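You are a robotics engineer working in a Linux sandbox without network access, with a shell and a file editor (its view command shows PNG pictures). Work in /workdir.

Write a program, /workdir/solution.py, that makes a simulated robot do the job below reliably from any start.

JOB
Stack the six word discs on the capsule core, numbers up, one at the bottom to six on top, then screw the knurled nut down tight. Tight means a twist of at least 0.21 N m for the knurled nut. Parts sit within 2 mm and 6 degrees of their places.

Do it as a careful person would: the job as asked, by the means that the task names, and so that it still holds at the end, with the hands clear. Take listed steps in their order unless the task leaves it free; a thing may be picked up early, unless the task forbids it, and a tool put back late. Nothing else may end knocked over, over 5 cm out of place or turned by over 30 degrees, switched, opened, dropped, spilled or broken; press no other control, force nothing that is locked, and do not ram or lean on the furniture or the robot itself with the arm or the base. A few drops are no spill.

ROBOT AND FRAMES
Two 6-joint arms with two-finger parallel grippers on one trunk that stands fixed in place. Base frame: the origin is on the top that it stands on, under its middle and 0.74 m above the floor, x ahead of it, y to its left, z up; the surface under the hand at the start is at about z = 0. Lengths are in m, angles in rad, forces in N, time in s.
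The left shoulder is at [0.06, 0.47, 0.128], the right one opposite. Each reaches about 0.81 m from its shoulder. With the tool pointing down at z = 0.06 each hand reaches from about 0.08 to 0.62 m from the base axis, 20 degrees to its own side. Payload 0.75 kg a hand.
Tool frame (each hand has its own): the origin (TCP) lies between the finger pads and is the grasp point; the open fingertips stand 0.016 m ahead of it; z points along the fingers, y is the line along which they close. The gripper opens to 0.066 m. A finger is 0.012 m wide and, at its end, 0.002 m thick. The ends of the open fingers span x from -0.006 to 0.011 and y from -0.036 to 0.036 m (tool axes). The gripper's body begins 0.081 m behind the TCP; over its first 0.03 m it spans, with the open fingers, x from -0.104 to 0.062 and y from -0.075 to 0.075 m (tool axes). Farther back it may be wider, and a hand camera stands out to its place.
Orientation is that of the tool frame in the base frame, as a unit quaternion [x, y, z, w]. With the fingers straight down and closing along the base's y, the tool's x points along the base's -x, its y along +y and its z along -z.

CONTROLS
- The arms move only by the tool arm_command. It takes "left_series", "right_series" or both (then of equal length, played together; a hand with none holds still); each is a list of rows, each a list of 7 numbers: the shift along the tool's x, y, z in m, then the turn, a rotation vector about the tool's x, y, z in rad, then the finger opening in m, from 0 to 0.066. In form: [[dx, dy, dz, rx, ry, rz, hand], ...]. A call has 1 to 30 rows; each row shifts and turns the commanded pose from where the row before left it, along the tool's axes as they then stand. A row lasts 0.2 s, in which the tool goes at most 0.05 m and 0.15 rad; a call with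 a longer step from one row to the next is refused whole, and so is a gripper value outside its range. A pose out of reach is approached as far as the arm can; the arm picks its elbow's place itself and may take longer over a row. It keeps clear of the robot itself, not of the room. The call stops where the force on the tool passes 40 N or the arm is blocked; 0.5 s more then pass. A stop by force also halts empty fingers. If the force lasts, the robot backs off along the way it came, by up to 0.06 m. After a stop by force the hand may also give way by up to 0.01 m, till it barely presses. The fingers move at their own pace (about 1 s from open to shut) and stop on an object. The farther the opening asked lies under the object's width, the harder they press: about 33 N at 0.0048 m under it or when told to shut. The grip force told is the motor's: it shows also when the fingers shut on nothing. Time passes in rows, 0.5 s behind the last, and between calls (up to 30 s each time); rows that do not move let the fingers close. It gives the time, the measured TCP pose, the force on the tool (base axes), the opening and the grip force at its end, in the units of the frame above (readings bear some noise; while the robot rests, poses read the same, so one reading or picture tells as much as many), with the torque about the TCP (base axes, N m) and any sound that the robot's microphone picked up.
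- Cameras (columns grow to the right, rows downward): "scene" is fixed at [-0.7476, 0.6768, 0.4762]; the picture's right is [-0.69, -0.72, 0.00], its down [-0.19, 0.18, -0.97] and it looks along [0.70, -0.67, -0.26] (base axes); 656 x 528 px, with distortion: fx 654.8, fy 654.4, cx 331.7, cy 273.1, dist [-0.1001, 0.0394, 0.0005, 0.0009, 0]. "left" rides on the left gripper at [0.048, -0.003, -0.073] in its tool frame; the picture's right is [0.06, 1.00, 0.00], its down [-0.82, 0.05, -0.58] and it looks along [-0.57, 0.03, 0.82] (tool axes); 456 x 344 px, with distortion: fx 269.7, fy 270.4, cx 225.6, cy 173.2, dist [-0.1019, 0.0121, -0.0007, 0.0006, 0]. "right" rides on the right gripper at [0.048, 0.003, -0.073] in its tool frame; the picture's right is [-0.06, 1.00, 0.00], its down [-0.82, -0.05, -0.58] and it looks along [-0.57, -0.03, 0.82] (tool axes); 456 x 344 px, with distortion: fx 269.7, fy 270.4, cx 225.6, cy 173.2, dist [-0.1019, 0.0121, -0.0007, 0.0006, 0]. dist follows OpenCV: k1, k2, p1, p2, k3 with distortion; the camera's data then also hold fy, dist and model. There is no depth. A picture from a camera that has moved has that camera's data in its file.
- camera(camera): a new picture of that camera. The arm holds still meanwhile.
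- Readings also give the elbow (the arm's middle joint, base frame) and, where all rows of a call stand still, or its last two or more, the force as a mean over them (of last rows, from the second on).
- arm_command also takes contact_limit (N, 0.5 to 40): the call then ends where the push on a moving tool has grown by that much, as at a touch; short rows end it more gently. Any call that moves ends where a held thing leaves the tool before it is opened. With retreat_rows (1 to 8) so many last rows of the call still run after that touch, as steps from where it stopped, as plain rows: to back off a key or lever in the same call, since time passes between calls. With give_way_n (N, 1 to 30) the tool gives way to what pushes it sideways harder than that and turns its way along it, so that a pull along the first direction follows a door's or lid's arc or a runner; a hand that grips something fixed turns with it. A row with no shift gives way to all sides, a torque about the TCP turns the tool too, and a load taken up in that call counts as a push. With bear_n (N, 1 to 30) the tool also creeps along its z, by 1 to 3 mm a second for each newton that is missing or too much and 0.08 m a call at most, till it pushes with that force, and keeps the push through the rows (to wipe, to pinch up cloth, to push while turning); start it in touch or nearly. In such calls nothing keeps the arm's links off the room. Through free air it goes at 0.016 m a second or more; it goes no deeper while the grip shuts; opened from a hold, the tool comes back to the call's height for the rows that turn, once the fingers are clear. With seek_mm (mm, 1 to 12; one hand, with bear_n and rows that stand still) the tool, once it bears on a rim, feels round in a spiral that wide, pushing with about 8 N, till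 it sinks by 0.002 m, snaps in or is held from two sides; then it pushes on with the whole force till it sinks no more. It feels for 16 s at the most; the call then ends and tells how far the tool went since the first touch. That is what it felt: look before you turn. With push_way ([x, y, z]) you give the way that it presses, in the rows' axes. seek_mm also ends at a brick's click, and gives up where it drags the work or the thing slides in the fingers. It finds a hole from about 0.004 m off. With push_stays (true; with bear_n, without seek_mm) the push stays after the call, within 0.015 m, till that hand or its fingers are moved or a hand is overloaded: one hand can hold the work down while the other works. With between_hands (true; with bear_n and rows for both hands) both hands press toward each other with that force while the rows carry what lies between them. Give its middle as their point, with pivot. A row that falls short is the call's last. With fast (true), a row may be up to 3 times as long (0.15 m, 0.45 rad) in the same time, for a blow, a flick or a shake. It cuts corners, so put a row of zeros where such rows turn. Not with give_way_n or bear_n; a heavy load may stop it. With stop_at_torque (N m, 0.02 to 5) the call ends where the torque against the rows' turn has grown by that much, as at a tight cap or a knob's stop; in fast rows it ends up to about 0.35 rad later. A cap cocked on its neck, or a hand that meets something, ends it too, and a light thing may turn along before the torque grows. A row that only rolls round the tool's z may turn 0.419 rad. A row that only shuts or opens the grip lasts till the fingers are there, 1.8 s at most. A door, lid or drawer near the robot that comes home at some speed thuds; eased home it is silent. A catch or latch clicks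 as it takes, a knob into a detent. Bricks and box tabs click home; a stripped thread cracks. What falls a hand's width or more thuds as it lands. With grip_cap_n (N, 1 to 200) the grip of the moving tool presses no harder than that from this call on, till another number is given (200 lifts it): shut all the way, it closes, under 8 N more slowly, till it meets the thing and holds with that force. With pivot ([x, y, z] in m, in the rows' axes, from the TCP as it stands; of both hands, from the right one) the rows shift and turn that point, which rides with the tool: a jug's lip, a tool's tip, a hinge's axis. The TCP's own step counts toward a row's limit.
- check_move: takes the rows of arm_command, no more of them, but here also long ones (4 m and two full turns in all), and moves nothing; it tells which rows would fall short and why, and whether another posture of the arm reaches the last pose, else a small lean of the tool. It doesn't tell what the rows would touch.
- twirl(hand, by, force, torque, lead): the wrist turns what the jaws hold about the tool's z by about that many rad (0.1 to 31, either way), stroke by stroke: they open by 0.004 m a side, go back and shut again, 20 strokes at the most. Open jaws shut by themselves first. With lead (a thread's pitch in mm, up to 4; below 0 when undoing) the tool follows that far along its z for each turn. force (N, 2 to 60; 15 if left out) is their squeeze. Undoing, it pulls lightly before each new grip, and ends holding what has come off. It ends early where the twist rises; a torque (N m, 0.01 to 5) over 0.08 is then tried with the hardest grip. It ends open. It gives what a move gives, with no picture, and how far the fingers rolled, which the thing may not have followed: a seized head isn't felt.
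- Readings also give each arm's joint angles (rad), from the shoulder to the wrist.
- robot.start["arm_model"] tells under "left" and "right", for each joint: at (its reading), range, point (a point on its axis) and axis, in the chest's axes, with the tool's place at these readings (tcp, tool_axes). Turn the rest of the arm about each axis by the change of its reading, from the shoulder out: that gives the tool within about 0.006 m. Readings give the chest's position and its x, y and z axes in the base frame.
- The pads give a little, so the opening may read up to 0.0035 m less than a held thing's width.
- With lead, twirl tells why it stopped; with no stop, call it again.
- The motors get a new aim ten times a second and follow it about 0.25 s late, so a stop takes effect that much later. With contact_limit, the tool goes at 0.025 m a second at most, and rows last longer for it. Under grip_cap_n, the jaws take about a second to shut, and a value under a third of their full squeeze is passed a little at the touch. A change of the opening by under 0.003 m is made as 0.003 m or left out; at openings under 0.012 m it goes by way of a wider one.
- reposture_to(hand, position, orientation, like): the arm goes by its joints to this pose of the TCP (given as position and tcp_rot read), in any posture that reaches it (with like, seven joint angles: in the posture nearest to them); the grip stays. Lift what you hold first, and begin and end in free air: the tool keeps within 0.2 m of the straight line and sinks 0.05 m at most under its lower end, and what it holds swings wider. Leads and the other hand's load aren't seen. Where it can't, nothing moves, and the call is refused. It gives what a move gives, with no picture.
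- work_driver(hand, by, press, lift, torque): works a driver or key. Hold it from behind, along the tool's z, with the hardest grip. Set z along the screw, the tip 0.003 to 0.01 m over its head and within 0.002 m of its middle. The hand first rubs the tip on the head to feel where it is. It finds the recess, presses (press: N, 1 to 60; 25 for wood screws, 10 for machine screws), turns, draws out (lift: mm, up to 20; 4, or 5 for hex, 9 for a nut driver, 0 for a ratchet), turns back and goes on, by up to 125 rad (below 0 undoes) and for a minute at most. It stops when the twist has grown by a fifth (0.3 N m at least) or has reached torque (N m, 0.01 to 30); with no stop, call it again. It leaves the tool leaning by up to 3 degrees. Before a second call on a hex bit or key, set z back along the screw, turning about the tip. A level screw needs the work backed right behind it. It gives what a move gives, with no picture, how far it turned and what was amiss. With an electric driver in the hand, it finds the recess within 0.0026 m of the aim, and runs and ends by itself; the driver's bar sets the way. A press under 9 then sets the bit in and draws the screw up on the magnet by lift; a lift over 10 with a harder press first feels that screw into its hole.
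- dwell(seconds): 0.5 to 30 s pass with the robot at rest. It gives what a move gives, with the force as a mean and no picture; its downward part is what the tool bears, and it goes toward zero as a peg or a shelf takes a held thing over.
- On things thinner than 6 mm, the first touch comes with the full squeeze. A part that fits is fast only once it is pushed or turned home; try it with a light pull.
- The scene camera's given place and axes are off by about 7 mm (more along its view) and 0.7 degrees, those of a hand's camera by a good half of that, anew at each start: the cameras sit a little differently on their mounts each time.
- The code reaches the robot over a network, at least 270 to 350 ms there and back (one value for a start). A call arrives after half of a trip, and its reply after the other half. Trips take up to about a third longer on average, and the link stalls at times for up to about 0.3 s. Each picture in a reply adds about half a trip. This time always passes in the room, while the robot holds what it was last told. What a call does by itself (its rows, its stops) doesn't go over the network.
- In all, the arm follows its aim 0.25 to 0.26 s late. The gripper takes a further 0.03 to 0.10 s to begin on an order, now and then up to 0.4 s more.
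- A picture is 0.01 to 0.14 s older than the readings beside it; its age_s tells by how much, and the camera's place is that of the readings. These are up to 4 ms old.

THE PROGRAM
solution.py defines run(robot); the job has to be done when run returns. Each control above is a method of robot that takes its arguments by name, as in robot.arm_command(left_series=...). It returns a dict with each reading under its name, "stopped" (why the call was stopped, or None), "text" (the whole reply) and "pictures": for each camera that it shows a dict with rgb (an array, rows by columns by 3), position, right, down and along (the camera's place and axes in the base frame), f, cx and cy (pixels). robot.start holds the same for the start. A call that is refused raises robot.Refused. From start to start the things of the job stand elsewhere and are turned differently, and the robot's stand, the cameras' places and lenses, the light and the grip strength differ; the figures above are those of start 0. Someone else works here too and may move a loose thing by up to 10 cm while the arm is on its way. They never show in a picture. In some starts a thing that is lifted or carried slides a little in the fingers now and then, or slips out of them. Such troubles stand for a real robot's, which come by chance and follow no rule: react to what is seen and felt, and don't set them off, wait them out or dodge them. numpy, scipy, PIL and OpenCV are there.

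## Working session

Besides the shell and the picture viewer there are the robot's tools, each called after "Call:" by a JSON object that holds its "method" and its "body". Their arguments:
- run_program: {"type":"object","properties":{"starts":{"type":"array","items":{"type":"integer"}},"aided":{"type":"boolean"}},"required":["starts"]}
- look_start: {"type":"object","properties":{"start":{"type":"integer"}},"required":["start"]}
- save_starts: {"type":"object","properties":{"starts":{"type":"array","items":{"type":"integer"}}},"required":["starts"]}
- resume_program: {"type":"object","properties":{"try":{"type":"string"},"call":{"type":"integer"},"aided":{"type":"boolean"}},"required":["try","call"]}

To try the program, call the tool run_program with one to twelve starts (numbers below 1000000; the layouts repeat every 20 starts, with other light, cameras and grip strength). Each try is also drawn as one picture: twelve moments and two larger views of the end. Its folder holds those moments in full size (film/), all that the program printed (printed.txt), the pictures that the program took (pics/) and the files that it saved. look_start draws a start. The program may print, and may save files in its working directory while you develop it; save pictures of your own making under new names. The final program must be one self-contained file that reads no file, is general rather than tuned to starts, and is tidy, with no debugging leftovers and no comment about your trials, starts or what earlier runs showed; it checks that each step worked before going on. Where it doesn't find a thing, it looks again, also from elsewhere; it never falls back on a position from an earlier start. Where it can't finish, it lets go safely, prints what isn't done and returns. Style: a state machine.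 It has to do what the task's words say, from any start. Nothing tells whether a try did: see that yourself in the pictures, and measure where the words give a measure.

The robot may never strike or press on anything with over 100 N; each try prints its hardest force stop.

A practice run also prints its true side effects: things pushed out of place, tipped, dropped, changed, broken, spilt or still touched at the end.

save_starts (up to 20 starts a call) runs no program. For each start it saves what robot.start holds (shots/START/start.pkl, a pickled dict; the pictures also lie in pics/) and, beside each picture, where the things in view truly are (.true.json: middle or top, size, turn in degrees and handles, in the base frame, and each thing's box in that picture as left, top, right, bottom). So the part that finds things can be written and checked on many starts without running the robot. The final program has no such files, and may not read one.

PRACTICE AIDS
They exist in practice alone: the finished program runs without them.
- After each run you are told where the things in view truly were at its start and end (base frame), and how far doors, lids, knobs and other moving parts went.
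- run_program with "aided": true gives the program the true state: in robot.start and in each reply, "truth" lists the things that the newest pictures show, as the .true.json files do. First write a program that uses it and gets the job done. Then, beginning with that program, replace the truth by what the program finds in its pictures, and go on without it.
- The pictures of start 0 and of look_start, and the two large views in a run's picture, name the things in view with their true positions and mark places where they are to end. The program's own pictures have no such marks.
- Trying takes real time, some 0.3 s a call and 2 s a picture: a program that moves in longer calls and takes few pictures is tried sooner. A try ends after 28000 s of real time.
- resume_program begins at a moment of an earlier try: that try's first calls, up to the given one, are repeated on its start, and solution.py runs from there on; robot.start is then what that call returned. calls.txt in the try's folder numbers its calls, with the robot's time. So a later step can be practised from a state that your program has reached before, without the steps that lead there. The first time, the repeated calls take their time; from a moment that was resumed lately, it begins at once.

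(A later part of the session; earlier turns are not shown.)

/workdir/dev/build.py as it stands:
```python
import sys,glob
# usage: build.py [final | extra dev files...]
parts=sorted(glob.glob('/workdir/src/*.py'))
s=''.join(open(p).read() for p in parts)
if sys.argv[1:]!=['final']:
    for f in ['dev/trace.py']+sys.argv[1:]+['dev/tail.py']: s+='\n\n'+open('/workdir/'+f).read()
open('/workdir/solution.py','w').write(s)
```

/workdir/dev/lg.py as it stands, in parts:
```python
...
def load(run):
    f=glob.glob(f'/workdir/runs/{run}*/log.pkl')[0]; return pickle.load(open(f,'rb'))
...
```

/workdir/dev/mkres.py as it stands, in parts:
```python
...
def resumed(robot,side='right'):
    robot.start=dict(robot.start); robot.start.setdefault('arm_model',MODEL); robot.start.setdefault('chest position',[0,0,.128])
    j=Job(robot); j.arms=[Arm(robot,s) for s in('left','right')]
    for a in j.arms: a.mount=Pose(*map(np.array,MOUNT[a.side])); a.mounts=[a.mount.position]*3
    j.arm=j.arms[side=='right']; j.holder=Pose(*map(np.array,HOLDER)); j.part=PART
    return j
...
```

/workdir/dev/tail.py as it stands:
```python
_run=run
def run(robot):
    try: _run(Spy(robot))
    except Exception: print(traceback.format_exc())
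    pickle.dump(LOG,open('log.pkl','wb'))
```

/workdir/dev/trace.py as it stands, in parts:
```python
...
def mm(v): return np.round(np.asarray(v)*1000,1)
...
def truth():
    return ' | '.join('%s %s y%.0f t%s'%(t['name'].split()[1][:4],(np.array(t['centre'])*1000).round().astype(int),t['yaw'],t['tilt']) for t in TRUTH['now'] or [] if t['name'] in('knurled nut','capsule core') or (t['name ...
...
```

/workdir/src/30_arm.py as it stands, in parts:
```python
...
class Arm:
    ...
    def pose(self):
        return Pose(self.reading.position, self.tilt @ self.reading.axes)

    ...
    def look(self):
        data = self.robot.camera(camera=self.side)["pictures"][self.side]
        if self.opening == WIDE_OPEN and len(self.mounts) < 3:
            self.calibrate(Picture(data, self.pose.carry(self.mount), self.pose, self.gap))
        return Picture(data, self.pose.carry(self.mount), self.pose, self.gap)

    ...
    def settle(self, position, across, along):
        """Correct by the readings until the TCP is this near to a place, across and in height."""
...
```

View /workdir/dev/m.png

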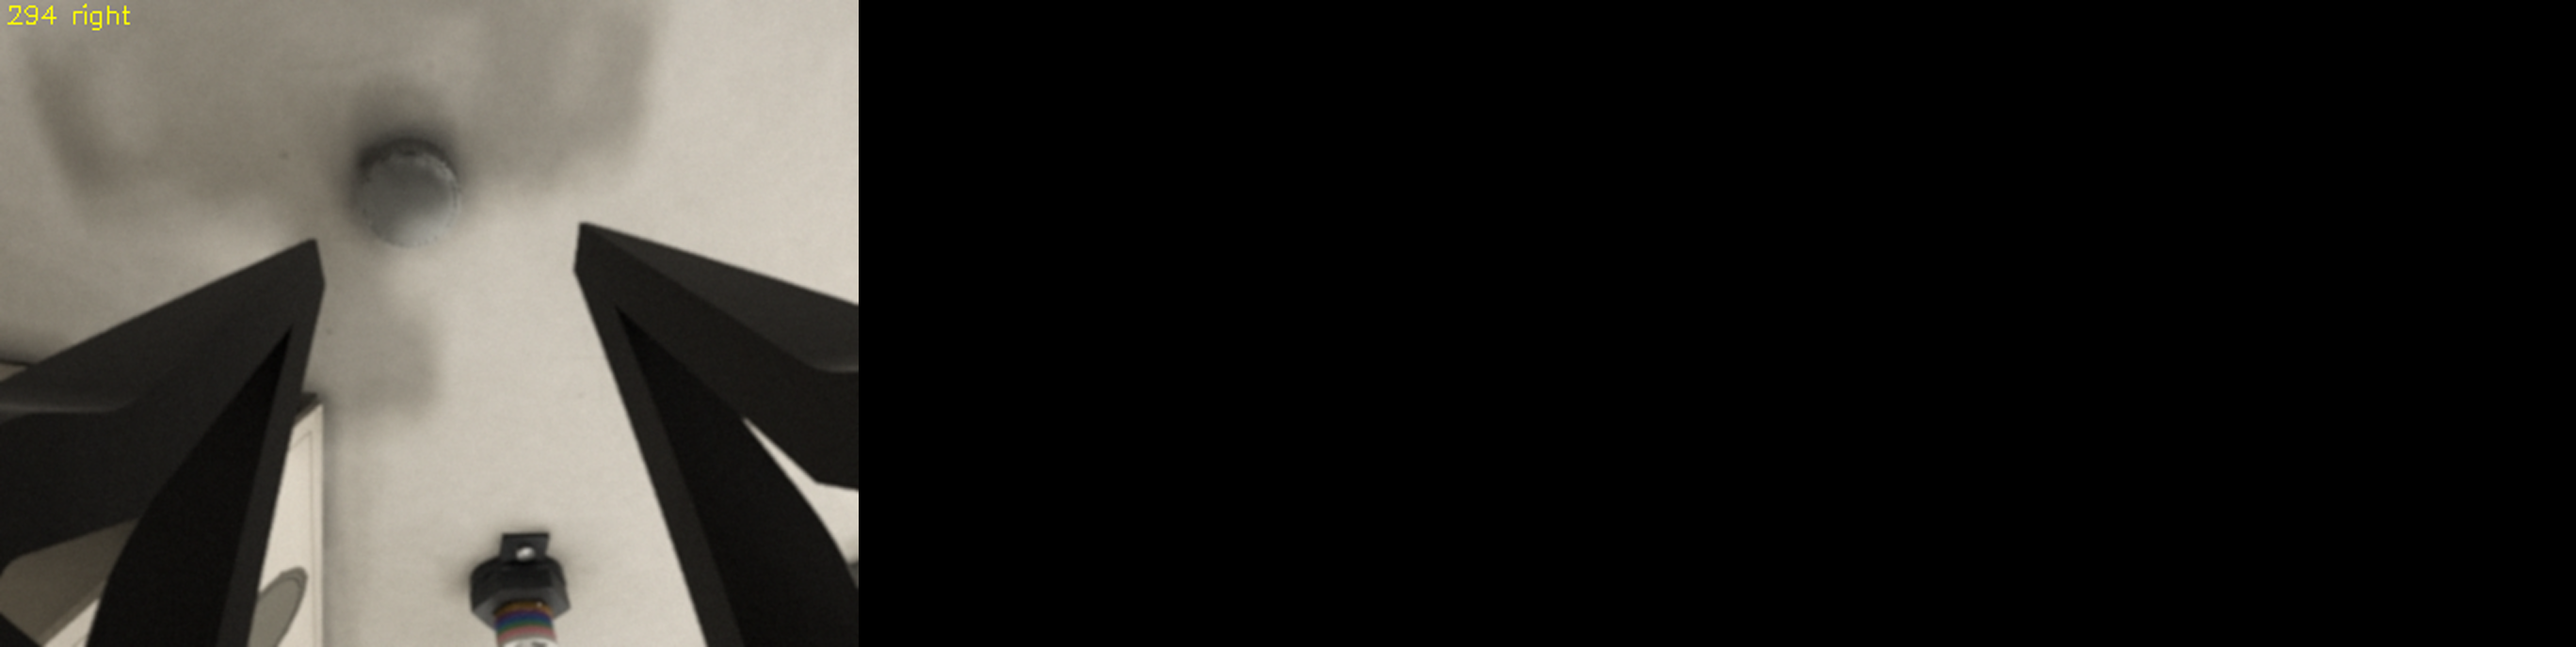

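```bash
cd /workdir; python dev/mkres.py 021_start41 252
cat > dev/p11.py <<'EOF'
def run(robot):
    j=resumed(robot); a=j.arm; a.opening=0.0; VERBOSE[0]=False
    def T():
        a.look(); t={t['name']:np.array(t['centre']) for t in TRUTH['now']}
        return t['knurled nut'],t['capsule core']
    offs=[]
    def where(tag):
        n,c=T(); offs.append(n-a.pose.position); est=a.pose.position+np.mean(offs,axis=0)-[.285,-.05,.055]
        print(tag,'underside from tip',mm(est),truth(),a.force)
    where('start')
    def to(dx,dy,dz):
        g=np.array([.285+dx,-.05+dy,.055+dz])-np.mean(offs,axis=0)
        a.settle(g,.0004,.0005); where('%s'%mm([dx,dy,dz]))
    for dz in(.02,.016,.012,.008,.005): to(.005,0,dz)
    for dx in(.005,.004,.0035,.003,.0025,.002,.0015,.001,0): to(dx,0,.0015)
    # pull test and lowering
    for dz in(.003,.001,-.001): to(0,0,dz)
EOF
python dev/build.py dev/res.py dev/p11.py
cat > dev/f7.py <<'EOF'
import pickle,numpy as np
R=pickle.load(open('/workdir/dev/spots.pkl','rb'))
thr=lambda r: np.interp(r,(.1,.4),(.185,.09))
for least in(.7,.65,.6,.55,.5):
    ok=lambda x: 's' in x and x['s']>least and x['v']>.6 and x['alone'] and x['c'].max()>.15 and -.006<x['p'][2]<.06 and x['m']<thr(x['r']) and max(x['ground'],x['c'].max())>.45
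    print(least,[(x['run'],x['call'],round(x['r'],2),round(x['s'],2)) for x in R if ok(x) and not x['T']])
EOF
python dev/f7.py
```

```text
0.7 [('019_start0', 389, np.float64(0.15), 0.75)]
0.65 [('017_start21', 153, np.float64(0.14), 0.68), ('018_start0', 18, np.float64(0.21), 0.67), ('018_start0', 255, np.float64(0.24), 0.68), ('018_start18', 51, np.float64(0.15), 0.68), ('018_start18', 224, np.float64(0.13), 0.66), ('018_start5', 180, np.float64(0.36), 0.65), ('018_start5', 285, np.float64(0.29), 0.65), ('019_start0', 256, np.float64(0.24), 0.67), ('019_start0', 389, np.float64(0.15), 0.75), ('019_start0', 412, np.float64(0.25), 0.69), ('019_start13', 48, np.float64(0.16), 0.66), ('019_start5', 12, np.float64(0.27), 0.66), ('019_start5', 477, np.float64(0.18), 0.65), ('019_start5', 479, np.float64(0.23), 0.69), ('019_start7', 257, np.float64(0.29), 0.66), ('019_start7', 368, np.float64(0.16), 0.68)]
0.6 [('017_start21', 153, np.float64(0.14), 0.68), ('018_start0', 18, np.float64(0.21), 0.67), ('018_start0', 249, np.float64(0.29), 0.62), ('018_start0', 255, np.float64(0.24), 0.68), ('018_start13', 96, np.float64(0.2), 0.6), ('018_start13', 124, np.float64(0.17), 0.6), ('018_start13', 181, np.float64(0.2), 0.6), ('018_start18', 51, np.float64(0.15), 0.68), ('018_start18', 224, np.float64(0.13), 0.66), ('018_start5', 12, np.float64(0.27), 0.63), ('018_start5', 111, np.float64(0.28), 0.64), ('018_start5', 156, np.float64(0.26), 0.62), ('018_start5', 180, np.float64(0.36), 0.65), ('018_start5', 285, np.float64(0.29), 0.65), ('019_start0', 256, np.float64(0.24), 0.67), ('019_start0', 389, np.float64(0.15), 0.75), ('019_start0', 412, np.float64(0.25), 0.69), ('019_start13', 48, np.float64(0.16), 0.66), ('019_start13', 208, np.float64(0.18), 0.61), ('019_start13', 281, np.float64(0.22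), 0.61), ('019_start13', 308, np.float64(0.21), 0.6), ('019_start13', 332, np.float64(0.16), 0.64), ('019_start13', 339, np.float64(0.16), 0.62), ('019_start13', 353, np.float64(0.16), 0.65), ('019_start13', 360, np.float64(0.14), 0.6), ('019_start13', 420, np.float64(0.2), 0.61), ('019_start5', 12, np.float64(0.27), 0.66), ('019_start5', 477, np.float64(0.18), 0.65), ('019_start5', 479, np.float64(0.23), 0.69), ('019_start7', 180, np.float64(0.14), 0.61), ('019_start7', 182, np.float64(0.15), 0.63), ('019_start7', 257, np.float64(0.29), 0.66), ('019_start7', 303, np.float64(0.27), 0.63), ('019_start7', 311, np.float64(0.24), 0.63), ('019_start7', 368, np.float64(0.16), 0.68)]
0.55 [('017_start21', 153, np.float64(0.14), 0.68), ('018_start0', 18, np.float64(0.21), 0.67), ('018_start0', 212, np.float64(0.17), 0.59), ('018_start0', 249, np.float64(0.29), 0.62), ('018_start0', 255, np.float64(0.24), 0.68), ('018_start13', 15, np.float64(0.21), 0.59), ('018_start13', 96, np.float64(0.2), 0.6), ('018_start13', 124, np.float64(0.17), 0.6), ('018_start13', 156, np.float64(0.2), 0.6), ('018_start13', 158, np.float64(0.23), 0.56), ('018_start13', 160, np.float64(0.2), 0.56), ('018_start13', 181, np.float64(0.15), 0.55), ('018_start13', 181, np.float64(0.2), 0.6), ('018_start18', 51, np.float64(0.15), 0.68), ('018_start18', 224, np.float64(0.13), 0.66), ('018_start18', 277, np.float64(0.16), 0.58), ('018_start18', 284, np.float64(0.16), 0.58), ('018_start5', 12, np.float64(0.27), 0.63), ('018_start5', 72, np.float64(0.27), 0.56), ('018_start5', 111, np.float64(0.28), 0.64), ('018_start5', 111, np.float64(0.24), 0.55), ('018_start5', 156, np.float64(0.26), 0.62), ('018_start5', 156, np.float64(0.24), 0.56), ('018_start5', 180, np.float64(0.36), 0.65), ('018_start5', 198, np.float64(0.3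), 0.56), ('018_start5', 285, np.float64(0.29), 0.65), ('019_start0', 256, np.float64(0.24), 0.67), ('019_start0', 307, np.float64(0.16), 0.56), ('019_start0', 329, np.float64(0.11), 0.56), ('019_start0', 389, np.float64(0.15), 0.75), ('019_start0', 389, np.float64(0.13), 0.6), ('019_start0', 397, np.float64(0.17), 0.57), ('019_start0', 412, np.float64(0.25), 0.69), ('019_start13', 15, np.float64(0.21), 0.58), ('019_start13', 48, np.float64(0.16), 0.66), ('019_start13', 208, np.float64(0.18), 0.61), ('019_start13', 281, np.float64(0.22), 0.61), ('019_start13', 285, np.float64(0.18), 0.55), ('019_start13', 308, np.float64(0.21), 0.6), ('019_start13', 332, np.float64(0.16), 0.64), ('019_start13', 332, np.float64(0.14), 0.57), ('019_start13', 339, np.float64(0.16), 0.62), ('019_start13', 353, np.float64(0.16), 0.65), ('019_start13', 360, np.float64(0.14), 0.6), ('019_start13', 370, np.float64(0.14), 0.56), ('019_start13', 377, np.float64(0.14), 0.56), ('019_start13', 382, np.float64(0.14), 0.58), ('019_start13', 388, np.float64(0.15), 0.58), ('019_start13', 420, np.float64(0.2), 0.61), ('019_start5', 12, np.float64(0.27), 0.66), ('019_start5', 477, np.float64(0.18), 0.65), ('019_start5', 479, np.float64(0.23), 0.69), ('019_start7', 180, np.float64(0.14), 0.61), ('019_start7', 182, np.float64(0.15), 0.63), ('019_start7', 257, np.float64(0.29), 0.66), ('019_start7', 303, np.float64(0.27), 0.63), ('019_start7', 311, np.float64(0.24), 0.63), ('019_start7', 368, np.float64(0.16), 0.68)]
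0.5 [('017_start21', 45, np.float64(0.11), 0.5), ('017_start21', 153, np.float64(0.14), 0.68), ('018_start0', 18, np.float64(0.21), 0.67), ('018_start0', 212, np.float64(0.17), 0.59), ('018_start0', 249, np.float64(0.29), 0.62), ('018_start0', 255, np.float64(0.24), 0.68), ('018_start0', 312, np.float64(0.16), 0.53), ('018_start0', 315, np.float64(0.15), 0.5), ('018_start13', 15, np.float64(0.21), 0.59), ('018_start13', 45, np.float64(0.1), 0.52), ('018_start13', 48, np.float64(0.11), 0.52), ('018_start13', 48, np.float64(0.1), 0.53), ('018_start13', 96, np.float64(0.2), 0.6), ('018_start13', 124, np.float64(0.17), 0.6), ('018_start13', 156, np.float64(0.2), 0.6), ('018_start13', 158, np.float64(0.23), 0.56), ('018_start13', 158, np.float64(0.19), 0.53), ('018_start13', 160, np.float64(0.2), 0.56), ('018_start13', 181, np.float64(0.15), 0.55), ('018_start13', 181, np.float64(0.2), 0.6), ('018_start18', 18, np.float64(0.18), 0.53), ('018_start18', 51, np.float64(0.15), 0.68), ('018_start18', 194, np.float64(0.19), 0.51), ('018_start18', 224, np.float64(0.13), 0.66), ('018_start18', 277, np.float64(0.16), 0.58), ('018_start18', 284, np.float64(0.16), 0.58), ('018_start18', 320, np.float64(0.14), 0.54), ('018_start5', 12, np.float64(0.27), 0.63), ('018_start5', 51, np.float64(0.26), 0.53), ('018_start5', 72, np.float64(0.27), 0.56), ('018_start5', 108, np.float64(0.28), 0.54), ('018_start5', 111, np.float64(0.28), 0.64), ('018_start5', 111, np.float64(0.22), 0.54), ('018_start5', 111, np.float64(0.24), 0.55), ('018_start5', 111, np.float64(0.25), 0.54), ('018_start5', 153, np.float64(0.26), 0.54), ('018_start5', 156, np.float64(0.26), 0.62), ('018_start5', 156, np.float64(0.24), 0.54), ('018_start5', 156, np.float64(0.24), 0.56), ('018_start5', 180, np.float64(0.36), 0.65),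 ('018_start5', 198, np.float64(0.3), 0.56), ('018_start5', 207, np.float64(0.25), 0.5), ('018_start5', 207, np.float64(0.29), 0.5), ('018_start5', 228, np.float64(0.27), 0.52), ('018_start5', 246, np.float64(0.27), 0.51), ('018_start5', 285, np.float64(0.29), 0.65), ('018_start5', 297, np.float64(0.25), 0.54), ('018_start5', 300, np.float64(0.32), 0.51), ('019_start0', 256, np.float64(0.24), 0.67), ('019_start0', 307, np.float64(0.16), 0.56), ('019_start0', 322, np.float64(0.13), 0.54), ('019_start0', 329, np.float64(0.11), 0.56), ('019_start0', 346, np.float64(0.16), 0.54), ('019_start0', 389, np.float64(0.15), 0.75), ('019_start0', 389, np.float64(0.13), 0.6), ('019_start0', 397, np.float64(0.17), 0.57), ('019_start0', 412, np.float64(0.25), 0.69), ('019_start13', 15, np.float64(0.21), 0.58), ('019_start13', 48, np.float64(0.09), 0.51), ('019_start13', 48, np.float64(0.16), 0.66), ('019_start13', 54, np.float64(0.1), 0.51), ('019_start13', 138, np.float64(0.16), 0.55), ('019_start13', 208, np.float64(0.18), 0.61), ('019_start13', 281, np.float64(0.22), 0.61), ('019_start13', 283, np.float64(0.23), 0.55), ('019_start13', 285, np.float64(0.18), 0.55), ('019_start13', 308, np.float64(0.21), 0.6), ('019_start13', 332, np.float64(0.16), 0.64), ('019_start13', 332, np.float64(0.14), 0.57), ('019_start13', 339, np.float64(0.13), 0.52), ('019_start13', 339, np.float64(0.16), 0.62), ('019_start13', 353, np.float64(0.16), 0.65), ('019_start13', 353, np.float64(0.13), 0.54), ('019_start13', 360, np.float64(0.12), 0.52), ('019_start13', 360, np.float64(0.14), 0.6), ('019_start13', 370, np.float64(0.13), 0.51), ('019_start13', 370, np.float64(0.14), 0.56), ('019_start13', 377, np.float64(0.14), 0.53), ('019_start13', 377, np.float64(0.14), 0.56), ('019_start13', 382, np.float64(0.14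), 0.53), ('019_start13', 382, np.float64(0.14), 0.58), ('019_start13', 388, np.float64(0.13), 0.53), ('019_start13', 388, np.float64(0.15), 0.58), ('019_start13', 406, np.float64(0.14), 0.51), ('019_start13', 420, np.float64(0.2), 0.61), ('019_start5', 12, np.float64(0.27), 0.66), ('019_start5', 12, np.float64(0.24), 0.54), ('019_start5', 409, np.float64(0.13), 0.55), ('019_start5', 477, np.float64(0.18), 0.65), ('019_start5', 479, np.float64(0.23), 0.69), ('019_start7', 180, np.float64(0.14), 0.61), ('019_start7', 182, np.float64(0.15), 0.63), ('019_start7', 257, np.float64(0.29), 0.66), ('019_start7', 301, np.float64(0.2), 0.53), ('019_start7', 303, np.float64(0.27), 0.63), ('019_start7', 311, np.float64(0.24), 0.63), ('019_start7', 366, np.float64(0.2), 0.55), ('019_start7', 368, np.float64(0.16), 0.68)]
```

Call:
{"method": "resume_program", "body": {"try": "021_start41", "call": 252, "aided": true}}

```text
start 41: the program ran to its end; ended at 500 s after 148 calls; force stops 0; side effects: cp nut is still touched; picture: runs/022_start41/film.png
truly, at the start (base frame, m): word disc middle [0.22, 0.176, 0.019], turned -85.0 degrees; word disc middle [0.267, 0.105, 0.019], turned -103.0 degrees; word disc middle [0.231, 0.234, 0.019], turned -94.0 degrees; word disc middle [0.29, 0.223, 0.019], turned -121.0 degrees; word disc middle [0.208, 0.117, 0.019], turned -76.0 degrees; word disc middle [0.279, 0.164, 0.019], turned -112.0 degrees; knurled nut middle [0.269, -0.144, 0.007], turned 97.0 degrees; capsule core middle [0.285, -0.05, 0.028], turned -90.0 degrees; capsule leaflet middle [0.519, -0.158, 0.133], turned -82.0 degrees; disc stand middle [0.249, 0.17, 0.01], turned -101.0 degrees
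truly, at the end (base frame, m): word disc middle [0.285, -0.05, 0.024], turned -82.0 degrees; word disc middle [0.285, -0.05, 0.026], turned -103.0 degrees; word disc middle [0.285, -0.05, 0.029], turned -103.0 degrees; word disc middle [0.285, -0.05, 0.032], turned -119.0 degrees; word disc middle [0.285, -0.05, 0.035], turned -76.0 degrees; word disc middle [0.285, -0.05, 0.038], turned -114.0 degrees; knurled nut middle [0.285, -0.05, 0.054], turned 101.0 degrees; capsule core middle [0.285, -0.05, 0.028], turned -89.0 degrees; disc stand middle [0.249, 0.17, 0.01], turned -101.0 degrees; capsule leaflet middle [0.519, -0.158, 0.133], turned -82.0 degrees
] F [ 3.5  6.8 -0.8]
[5.  0.  1.5] underside from tip [ 4.7 -0.9  0.4] disc [285 -50  38] y-110 t0 | nut [290 -51  55] y97 t0 | core [285 -50  28] y-90 t0 [ 3.5  6.8 -0.8]
   [65] settle False miss [-0.5  0.3 -1.4] F [1.4 3.4 1.1]
[4.  0.  1.5] underside from tip [3.6 0.2 0.1] disc [285 -50  38] y-110 t0 | nut [289 -50  55] y97 t0 | core [285 -50  28] y-90 t0 [1.4 3.4 1.1]
   [74] settle False miss [0.6 0.6 0.1] F [2.3 3.1 1.9]
[3.5 0.  1.5] underside from tip [4.1 0.7 1.6] disc [285 -50  38] y-110 t0 | nut [289 -49  57] y97 t0 | core [285 -50  28] y-90 t0 [2.3 3.1 1.9]
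   [83] settle False miss [-1.9  0.6  1.4] F [-6.1 -8.4 -1.5]
[3.  0.  1.5] underside from tip [1.1 0.6 2.9] disc [286 -49  39] y-74 t1 | disc [286 -50  42] y-109 t1 | nut [286 -49  58] y98 t1 | core [285 -50  32] y-90 t1 [-6.1 -8.4 -1.5]
   [92] settle False miss [-0.7  1.2 -1.6] F [-1.2  7.3  1.8]
[2.5 0.  1.5] underside from tip [ 1.7  1.2 -0.1] disc [286 -49  39] y-109 t2 | nut [286 -49  55] y100 t2 | core [286 -50  29] y-90 t2 [-1.2  7.3  1.8]
   [101] settle False miss [ 7.3 -2.4  4.3] F [-3.2 -5.6 -1.4]
[2.  0.  1.5] underside from tip [ 9.3 -2.4  5.8] disc [285 -50  38] y-110 t0 | nut [294 -52  61] y99 t4 | core [285 -50  28] y-90 t0 [-3.2 -5.6 -1.4]
   [110] settle False miss [-1.2 -1.2  1.5] F [-2.2 -3.  -2.1]
[1.5 0.  1.5] underside from tip [ 0.2 -1.2  3. ] disc [285 -50  38] y-110 t0 | nut [285 -51  58] y100 t2 | core [285 -50  28] y-90 t0 [-2.2 -3.  -2.1]
   [119] settle False miss [-0.4  0.2 -1.6] F [3.7 8.3 1.9]
[1.  0.  1.5] underside from tip [ 0.6  0.2 -0.1] disc [285 -49  38] y-112 t0 | nut [285 -50  54] y100 t3 | core [285 -50  28] y-90 t0 [3.7 8.3 1.9]
   [128] settle False miss [ 0.1 -0.2 -1.2] F [3.4 4.  0. ]
[0.  0.  1.5] underside from tip [ 0.1 -0.2  0.2] disc [285 -50  38] y-113 t0 | nut [285 -50  55] y100 t3 | core [285 -50  28] y-90 t0 [3.4 4.  0. ]
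   [137] settle False miss [-0.  -0.7 -2.7] F [ 0.6  0.2 -1.6]
[0. 0. 3.] underside from tip [-0.  -0.7  0.3] disc [285 -50  38] y-113 t0 | nut [285 -51  55] y101 t2 | core [285 -50  28] y-90 t0 [ 0.6  0.2 -1.6]
   [146] settle False miss [ 0.3  0.  -1.5] F [2.9 3.9 0.9]
[0. 0. 1.] underside from tip [ 0.3  0.  -0.5] disc [285 -50  38] y-114 t1 | nut [285 -50  54] y101 t1 | core [285 -50  28] y-89 t1 [2.9 3.9 0.9]
   [147] settle True miss [0.3 0.  0.5] F [2.9 3.9 0.9]
[ 0.  0. -1.] underside from tip [ 0.3  0.  -0.5] disc [285 -50  38] y-114 t1 | nut [285 -50  54] y101 t1 | core [285 -50  28] y-89 t1 [2.9 3.9 0.9]
```

```bash
cd /workdir; grep -v settle runs/022_start41/printed.txt | cut -c1-230
```

```text
start underside from tip [ 2.  0. 25.] disc [285 -50  38] y-110 t0 | nut [287 -50  80] y97 t0 | core [285 -50  28] y-90 t0 [-3.9 -6.4 -1.7]
[ 5.  0. 20.] underside from tip [ 5.3  0.1 18.7] disc [285 -50  38] y-110 t0 | nut [290 -50  74] y97 t0 | core [285 -50  28] y-90 t0 [ 3.5  5.6 -0.3]
[ 5.  0. 16.] underside from tip [ 4.8  0.2 17.1] disc [285 -50  38] y-110 t0 | nut [290 -50  72] y97 t0 | core [285 -50  28] y-90 t0 [-2.9 -5.9 -2.8]
[ 5.  0. 12.] underside from tip [ 4.8 -1.6 11.8] disc [285 -50  38] y-110 t0 | nut [290 -52  67] y97 t1 | core [285 -50  28] y-90 t0 [-2.5 -4.  -2.4]
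[5. 0. 8.] underside from tip [ 3.9 -2.   6. ] disc [285 -50  38] y-110 t0 | nut [289 -52  61] y97 t1 | core [285 -50  28] y-90 t0 [-1.6 -2.  -2.9]
[5. 0. 5.] underside from tip [ 4.5 -0.2  5.3] disc [285 -50  38] y-110 t0 | nut [289 -50  60] y97 t0 | core [285 -50  28] y-90 t0 [-2.9 -5.  -2.9]
[5.  0.  1.5] underside from tip [ 4.7 -0.9  0.4] disc [285 -50  38] y-110 t0 | nut [290 -51  55] y97 t0 | core [285 -50  28] y-90 t0 [ 3.5  6.8 -0.8]
[4.  0.  1.5] underside from tip [3.6 0.2 0.1] disc [285 -50  38] y-110 t0 | nut [289 -50  55] y97 t0 | core [285 -50  28] y-90 t0 [1.4 3.4 1.1]
[3.5 0.  1.5] underside from tip [4.1 0.7 1.6] disc [285 -50  38] y-110 t0 | nut [289 -49  57] y97 t0 | core [285 -50  28] y-90 t0 [2.3 3.1 1.9]
[3.  0.  1.5] underside from tip [1.1 0.6 2.9] disc [286 -49  39] y-74 t1 | disc [286 -50  42] y-109 t1 | nut [286 -49  58] y98 t1 | core [285 -50  32] y-90 t1 [-6.1 -8.4 -1.5]
[2.5 0.  1.5] underside from tip [ 1.7  1.2 -0.1] disc [286 -49  39] y-109 t2 | nut [286 -49  55] y100 t2 | core [286 -50  29] y-90 t2 [-1.2  7.3  1.8]
[2.  0.  1.5] underside from tip [ 9.3 -2.4  5.8] disc [285 -50  38] y-110 t0 | nut [294 -52  61] y99 t4 | core [285 -50  28] y-90 t0 [-3.2 -5.6 -1.4]
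[1.5 0.  1.5] underside from tip [ 0.2 -1.2  3. ] disc [285 -50  38] y-110 t0 | nut [285 -51  58] y100 t2 | core [285 -50  28] y-90 t0 [-2.2 -3.  -2.1]
[1.  0.  1.5] underside from tip [ 0.6  0.2 -0.1] disc [285 -49  38] y-112 t0 | nut [285 -50  54] y100 t3 | core [285 -50  28] y-90 t0 [3.7 8.3 1.9]
[0.  0.  1.5] underside from tip [ 0.1 -0.2  0.2] disc [285 -50  38] y-113 t0 | nut [285 -50  55] y100 t3 | core [285 -50  28] y-90 t0 [3.4 4.  0. ]
[0. 0. 3.] underside from tip [-0.  -0.7  0.3] disc [285 -50  38] y-113 t0 | nut [285 -51  55] y101 t2 | core [285 -50  28] y-90 t0 [ 0.6  0.2 -1.6]
[0. 0. 1.] underside from tip [ 0.3  0.  -0.5] disc [285 -50  38] y-114 t1 | nut [285 -50  54] y101 t1 | core [285 -50  28] y-89 t1 [2.9 3.9 0.9]
[ 0.  0. -1.] underside from tip [ 0.3  0.  -0.5] disc [285 -50  38] y-114 t1 | nut [285 -50  54] y101 t1 | core [285 -50  28] y-89 t1 [2.9 3.9 0.9]
```

```bash
cd /workdir && wc -l src/*.py && cat src/10_head.py && cat src/30_arm.py
```

```text
  163 src/10_head.py
  393 src/20_vision.py
  244 src/30_arm.py
  494 src/40_job.py
 1294 total
"""Stack the six word discs on the capsule core, then screw the knurled nut down tight.

The hand cameras find every part by fitting its outline. Each grasp and each placement is
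measured against the fingers in the same picture, so errors of the arm's readings drop out.
Lengths are in metres and angles in radians.
"""
from dataclasses import dataclass
from enum import Enum, auto

import cv2
import numpy as np
from scipy.spatial.transform import Rotation

UP = np.array([0.0, 0.0, 1.0])

# The parts. Discs go by their numbers, one to six; the leaflet gives the colour of each.
NUT = 7
DISC_HUES = {1: 42.0, 2: 275.0, 3: 213.0, 4: 130.0, 5: 345.0}
GREY_DISC = 6
DISC_RADIUS, DISC_THICKNESS, HOLE_RADIUS = 0.015, 0.003, 0.0042
NUT_RADIUS, NUT_HEIGHT = 0.014, 0.014
NUT_FLAT_RADIUS, KNURL_RADIUS, NUT_BEVEL = 0.0126, 0.0138, 0.0011
POST_HEIGHT = 0.017
CORE_SEAT, CORE_TIP, SHAFT_RADIUS = 0.021, 0.048, 0.004
HOLE_CATCH = 0.0009

# The gripper: widest opening, fingertips ahead of the TCP, and the outline of a fingertip
# as (x, y beyond the pad's face, z) in the tool frame.
WIDE_OPEN = 0.066
FINGERTIP = 0.016
FINGER_OUTLINE = np.array([[0.0099, 0.0053, 0.008], [0.0088, 0.0001, 0.016],
                           [-0.0016, 0.0001, 0.016], [-0.0038, 0.0001, 0.0038]])

# The arms: a row's longest step, the longest span from shoulder to wrist that is used, the joints'
# dead bands (the shoulder's for each metre of reach) and the least turn worth asking of each.
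MOST_ROWS, ROW_SHIFT, ROW_TURN, ROW_ROLL = 30, 0.048, 0.12, 0.4
LONGEST_STRETCH = 0.597
DEAD_BANDS = np.array([0.0062, 0.056, 0.013, 0.010, 0.009, 0.008])
LEAST_TURNS = np.array([0.001, 0.002, 0.003, 0.005, 0.005, 0.01])
TOUCH_FORCE, BEARING_FORCE = 6.0, 7.0

# Pictures: the least detail of a printed face at two distances, the support for a usable fit and
# for a clear one, and the part of the table that is searched (x from, x to, y from, y to).
PRINT_DISTANCES, LEAST_PRINT = (0.1, 0.4), (0.185, 0.09)
LEAST_SUPPORT, CLEAR_SUPPORT = 0.55, 0.75
WORK_AREA = (-0.08, 0.5, -0.56, 0.56)

# The job: where the left hand waits (the right one opposite), the height of the TCP in transit,
# the span from shoulder to wrist that leaves room for corrections, and the tries for each part.
PARKING = np.array([0.24, 0.38, 0.22])
TRANSIT_HEIGHT = 0.09
EASY_STRETCH, MOST_LEAN = 0.585, 0.5
MOST_TRIES, MOST_TOUCHES = 10, 8

# Grasps: the opening before one, and the middle of the part's top face in the tool frame.
PICK_OPENING = 0.048
DISC_HOLD, NUT_HOLD = np.array([0.0025, 0.0, 0.0095]), np.array([0.0015, 0.0, 0.005])

# Screwing: the nut's top when just set on and when seated, the TCP's height meanwhile, the wrist's
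# swing to either side, the squeezes (N), and the twists (N m) that tell of seating, that count as
# tight, that are aimed at, and that the wrist's friction adds to a reading.
NUT_STARTED, NUT_SEATED, SCREWING_HEIGHT = 0.0606, 0.0536, 0.0605
WRIST_SWING, MOST_STROKES = 2.7, 16
LIGHT_SQUEEZE, FULL_SQUEEZE = 15, 200
SEATING_TWIST, TIGHT_TWIST, AIMED_TWIST, WRIST_FRICTION = 0.08, 0.21, 0.3, 0.05


# ---------------------------------------------------------------- geometry

def turn(vector):
    return cv2.Rodrigues(np.asarray(vector, float))[0]


def turn_vector(matrix):
    return Rotation.from_matrix(matrix).as_rotvec()


def proper(matrix):
    """The rotation nearest to a matrix of rounded readings."""
    return Rotation.from_matrix(matrix).as_matrix()


def unit(vectors):
    return vectors / np.maximum(np.linalg.norm(vectors, axis=-1, keepdims=True), 1e-12)


def swing_onto(direction, goal):
    """The least rotation that takes one unit vector onto another."""
    axis = np.cross(direction, goal)
    return turn(unit(axis) * np.arctan2(np.linalg.norm(axis), direction @ goal))


def flat_distance(a, b):
    return float(np.hypot(a[0] - b[0], a[1] - b[1]))


def wrap(angle):
    return (angle + np.pi) % (2 * np.pi) - np.pi


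def slant(axes):
    """The angle between a part's own z axis and the vertical."""
    return float(np.arccos(np.clip(axes[2, 2], -1, 1)))


def ring(radius, z=0.0, sides=48, y=0.0):
    angles = np.arange(sides) * 2 * np.pi / sides
    return np.c_[radius * np.cos(angles), y + radius * np.sin(angles), np.full(sides, z)]


def prism(radius, bottom, top, sides=48, y=0.0):
    return np.vstack([ring(radius, bottom, sides, y), ring(radius, top, sides, y)])


def box(xs, ys, zs):
    return np.array([[x, y, z] for x in xs for y in ys for z in zs])


@dataclass
class Pose:
    position: np.ndarray
    axes: np.ndarray

    def place(self, points):
        return self.position + points @ self.axes.T

    def local(self, points):
        return (points - self.position) @ self.axes

    def carry(self, other):
        return Pose(self.place(other.position), self.axes @ other.axes)

    def relative(self, other):
        return Pose(self.local(other.position), self.axes.T @ other.axes)


def upright(position, yaw=0.0):
    return Pose(np.asarray(position, float), turn(UP * yaw))


# The holder of the core, about the core's axis on the table: plate, flange, hex collar; bolts.
HOLDER_SOLIDS = [box((-0.012, 0.012), (-0.044, 0.044), (0.0, 0.003)), prism(0.026, 0.0, 0.008),
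                 prism(0.02656, 0.008, 0.0182, 6)]
BOLT_PLACE = 0.0342
HOLDER_BOLTS = [ring(0.0045, 0.006, 24, y) for y in (-BOLT_PLACE, BOLT_PLACE)]


def part_height(part):
    return NUT_HEIGHT if part == NUT else DISC_THICKNESS


def part_radius(part):
    return NUT_RADIUS if part == NUT else DISC_RADIUS


def part_solid(part):
    """A disc or the nut, about the middle of its top face."""
    return prism(part_radius(part), -part_height(part), 0.0)


def part_name(part):
    return "the knurled nut" if part == NUT else f"disc {part}"



# ---------------------------------------------------------------- the arms

class Trouble(Exception):
    """A step did not work; the message tells what was seen or felt."""


class Chain:
    """The kinematics of one arm, by its six driven joints."""

    def __init__(self, model, chest):
        self.driven = [k for k, axis in enumerate(model["axis"]) if any(axis)]
        self.tool = Pose(np.array(model["tcp"]) + chest, proper(np.array(model["tool_axes"]).T))
        self.signs = np.r_[np.ones(5), np.sign(model["axis"][-1] @ self.tool.axes[:, 2])]
        self.rest = self.angles(model["at"])
        self.points = np.array(model["point"])[self.driven] + chest
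        self.axes = unit(np.array(model["axis"])[self.driven]) * self.signs[:, None]
        self.lowest, self.highest = np.sort(np.array(model["range"])[self.driven].T * self.signs, axis=0)
        self.shoulder = self.points[1]
        self.wrist = self.tool.local(self.points[4])

    def angles(self, readings):
        """The driven joints' angles; the last one counts about the tool's z."""
        return np.array(readings)[self.driven] * self.signs

    def room(self, angles):
        """How far the joint nearest to its limit is from it."""
        return float(np.minimum(angles - self.lowest, self.highest - angles).min())

    def forward(self, angles):
        """The tool's pose, and how it moves and turns with each joint."""
        link, axes, points = Pose(np.zeros(3), np.eye(3)), [], []
        for axis, point, angle in zip(self.axes, self.points, angles - self.rest):
            axes.append(link.axes @ axis)
            points.append(link.place(point))
            swing = turn(axis * angle)
            link = link.carry(Pose(point - swing @ point, swing))
        pose = link.carry(self.tool)
        return pose, np.hstack([np.cross(axes, pose.position - np.array(points)), axes]).T

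    def inverse(self, pose, angles):
        for _ in range(40):
            now, slopes = self.forward(angles)
            miss = np.r_[pose.position - now.position, turn_vector(pose.axes @ now.axes.T)]
            step = np.linalg.solve(slopes.T @ slopes + 1e-7 * np.eye(6), slopes.T @ miss)
            angles = angles + step * min(1, 0.25 / max(np.abs(step).max(), 1e-9))
            if np.abs(step).max() < 1e-6:
                break
        return angles

    def stretch(self, pose):
        return float(np.linalg.norm(pose.place(self.wrist) - self.shoulder))

    def within_reach(self, pose):
        """This pose, drawn toward the shoulder as far as the arm needs."""
        span = pose.place(self.wrist) - self.shoulder
        flat = np.hypot(span[0], span[1])
        room = np.sqrt(max(LONGEST_STRETCH ** 2 - span[2] ** 2, 0.0))
        return Pose(pose.position - span * [1, 1, 0] * max(0.0, 1 - room / flat), pose.axes)


def between(start, goal, pace, least=0):
    """Poses on the straight way from start to goal, at most a row's step apart."""
    shift, swing = goal.position - start.position, turn_vector(goal.axes @ start.axes.T)
    count = int(np.ceil(max(np.linalg.norm(shift) / pace, np.linalg.norm(swing) / ROW_TURN, least) - 1e-6))
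    return [Pose(start.position + shift * share, turn(swing * share) @ start.axes)
            for share in np.linspace(0, 1, count + 1)[1:]]


class Aim:
    """Where over the core's tip, as one camera measures it, a disc's hole takes the tip.

    The pictures are off by a fraction of a millimetre. Each entry and each touch on the tip
    tells something of that error.
    """

    def __init__(self):
        steps = np.arange(-15, 16) * 0.0002
        self.places = np.stack(np.meshgrid(steps, steps), axis=-1)
        self.belief = np.exp(-0.5 * (np.linalg.norm(self.places, axis=2) / 0.0006) ** 2)

    def learn(self, offset, entered):
        chance = 0.03 + 0.75 * np.exp(-(np.linalg.norm(self.places - offset[:2], axis=2) / HOLE_CATCH) ** 4)
        self.belief = cv2.GaussianBlur(self.belief * chance, (0, 0), 1.5) if entered else self.belief * (1 - chance)

    def best(self):
        return np.r_[self.places.reshape(-1, 2)[cv2.GaussianBlur(self.belief, (0, 0), 2).argmax()], 0.0]


class Arm:
    """One arm with its gripper and camera.

    The hand truly leans a few degrees from its readings. Its pose is given with that lean taken
    out, as far as the pictures have told it.
    """

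    def __init__(self, robot, side):
        self.robot, self.side = robot, side
        self.outward = 1 if side == "left" else -1
        self.chain = Chain(robot.start["arm_model"][side], np.array(robot.start["chest position"]))
        self.opening, self.tilt, self.mounts = WIDE_OPEN, np.eye(3), []
        self.aim = Aim()
        self.read(robot.start)
        self.forget_command()
        self.mount = self.pose.relative(camera_pose(robot.camera(camera=side)["pictures"][side]))

    @property
    def pose(self):
        return Pose(self.reading.position, self.tilt @ self.reading.axes)

    def read(self, reply):
        self.reading = Pose(np.array(reply[f"{self.side}_position"]),
                            Rotation.from_quat(reply[f"{self.side}_tcp_rot"]).as_matrix())
        self.angles = self.chain.inverse(self.reading, self.chain.angles(reply[f"{self.side}_joint angles"]))
        self.gap = reply[f"{self.side}_finger_gap"]
        self.force = np.array(reply[f"{self.side}_contact_force"])
        self.moment = np.array(reply[f"{self.side}_moment"])

    def forget_command(self):
        self.command, self.pushing = self.angles, np.full(6, 0.5)

    def look(self):
        data = self.robot.camera(camera=self.side)["pictures"][self.side]
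        if self.opening == WIDE_OPEN and len(self.mounts) < 3:
            self.calibrate(Picture(data, self.pose.carry(self.mount), self.pose, self.gap))
        return Picture(data, self.pose.carry(self.mount), self.pose, self.gap)

    def calibrate(self, picture):
        """Learn the camera's place on the hand from a picture of the open fingers."""
        fit = fit_fingers(picture)
        if fit.support > 0.9:
            middle = FINGER_OUTLINE.mean(axis=0) * [1, 0, 1]
            self.mounts.append(self.mount.position + middle - picture.tool.local(fit.pose.place(middle)))
            self.mount = Pose(np.median(self.mounts, axis=0), self.mount.axes)

    def level(self, seen):
        """Learn the hand's lean from a thing that stands upright; gives that thing's pose anew."""
        local = self.pose.relative(seen)
        self.tilt = swing_onto(seen.axes[:, 2], UP) @ self.tilt
        return self.pose.carry(local)

    def stance(self, lean=0.0):
        """Fingers down and closing along x, leaning away from the shoulder by this much."""
        return turn(UP * -self.outward * np.pi / 2) @ turn([0, -lean, 0]) @ np.diag([-1.0, 1.0, -1.0])

    def dead_bands(self, pose):
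        bands = DEAD_BANDS.copy()
        bands[1] *= flat_distance(pose.position, self.chain.shoulder)
        return bands

    def send(self, commands, rest=0, **options):
        """Play joint commands as rows; gives the reason of a stop, or None."""
        aim, rows = self.chain.forward(self.command)[0], []
        for command in commands:
            for pose in between(aim, self.chain.forward(command)[0], ROW_SHIFT, 1):
                step = aim.relative(pose)
                rows.append([*step.position.tolist(), *turn_vector(step.axes).tolist(), self.opening])
                aim = pose
            self.pushing = np.clip(self.pushing + (command - self.command) / self.dead_bands(aim), 0, 1)
            self.command = command
        rows += [[0.0] * 6 + [self.opening]] * rest
        return self.play(rows, **options)

    def play(self, rows, **options):
        for first in range(0, len(rows), MOST_ROWS):
            reply = self.robot.arm_command(**{f"{self.side}_series": rows[first:first + MOST_ROWS]}, **options)
            self.read(reply)
            if reply["stopped"] or "out of reach" in reply["text"]:
                self.forget_command()
                return reply["stopped"] or f"a pose is out of the {self.side} arm's reach"
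        return None

    def glide(self, goals, pace, **options):
        """Go along straight lines through these poses; gives the reason of a stop, or None.

        A joint only moves once its command has crossed a dead band of friction, so the command
        is led ahead on the side toward which the joint is to move. At each corner the arm is
        given time to arrive.
        """
        angles, pushing, start, commands = self.angles, self.pushing, self.reading, []
        lead = self.command - angles + (1 - pushing) * self.dead_bands(start)
        for goal in goals:
            goal = Pose(goal.position, self.tilt.T @ goal.axes)
            for pose in between(start, goal, pace):
                wanted = self.chain.inverse(self.chain.within_reach(pose), angles)
                if self.chain.room(wanted) < min(0.02, self.chain.room(self.angles) - 0.01):
                    raise Trouble(f"the {self.side} arm cannot take a pose on its way")
                moving = np.abs(wanted - angles) > LEAST_TURNS
                pushing = np.where(moving, wanted > angles, pushing)
                offset = lead - (1 - pushing) * self.dead_bands(pose)
                if not commands:
                    commands.append(angles + offset)
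                angles = np.where(moving, wanted, angles)
                commands.append(angles + offset)
            commands += commands[-1:] * 2 * bool(between(start, goal, pace))
            start = goal
        return self.send(commands[:-1], **options)

    def go(self, *goals, pace=0.025):
        stop = self.glide(goals, pace)
        if stop:
            raise Trouble(stop)

    def travel(self, goal):
        """Go to a pose, by a way that leads over all that lies on the table."""
        first, last = (Pose(np.r_[pose.position[:2], max(pose.position[2], TRANSIT_HEIGHT)], pose.axes)
                       for pose in (self.pose, goal))
        unwound = Pose(first.position, first.axes @ turn(UP * (np.clip(self.angles[5], -1.5, 1.5) - self.angles[5])))
        self.go(first, unwound, last, goal)

    def park(self):
        self.travel(Pose(PARKING * [1, self.outward, 1], self.stance()))

    def nudge(self, shift, rows=1):
        """Shift the command a little."""
        aim = self.chain.forward(self.command)[0]
        stop = self.send([self.chain.inverse(self.chain.within_reach(Pose(aim.position + shift * share, aim.axes)), self.command)
                          for share in np.arange(1, rows + 1) / rows])
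        if stop:
            raise Trouble(stop)

    def settle(self, position, across, along):
        """Correct by the readings until the TCP is this near to a place, across and in height."""
        for _ in range(8):
            miss = position - self.pose.position
            off = np.array([np.hypot(miss[0], miss[1]) / across] * 2 + [abs(miss[2]) / along])
            if off.max() < 1:
                return True
            if self.force[2] > BEARING_FORCE and miss[2] < -along:
                break
            self.nudge(np.clip(miss, -0.004, 0.004) * (off > 0.5))
        return False

    def roll(self, angle, step=ROW_ROLL, rest=0, **options):
        """Turn the wrist alone; gives the reason of a stop, or None."""
        count = max(1, int(np.ceil(abs(angle) / step)))
        self.command = self.command + np.eye(6)[5] * angle
        rows = [[0.0] * 5 + [angle / count, self.opening]] * count + [[0.0] * 6 + [self.opening]] * rest
        return self.play(rows, **options)

    def grip(self, opening, **options):
        self.opening = opening
        self.send([], rest=1, **options)
```

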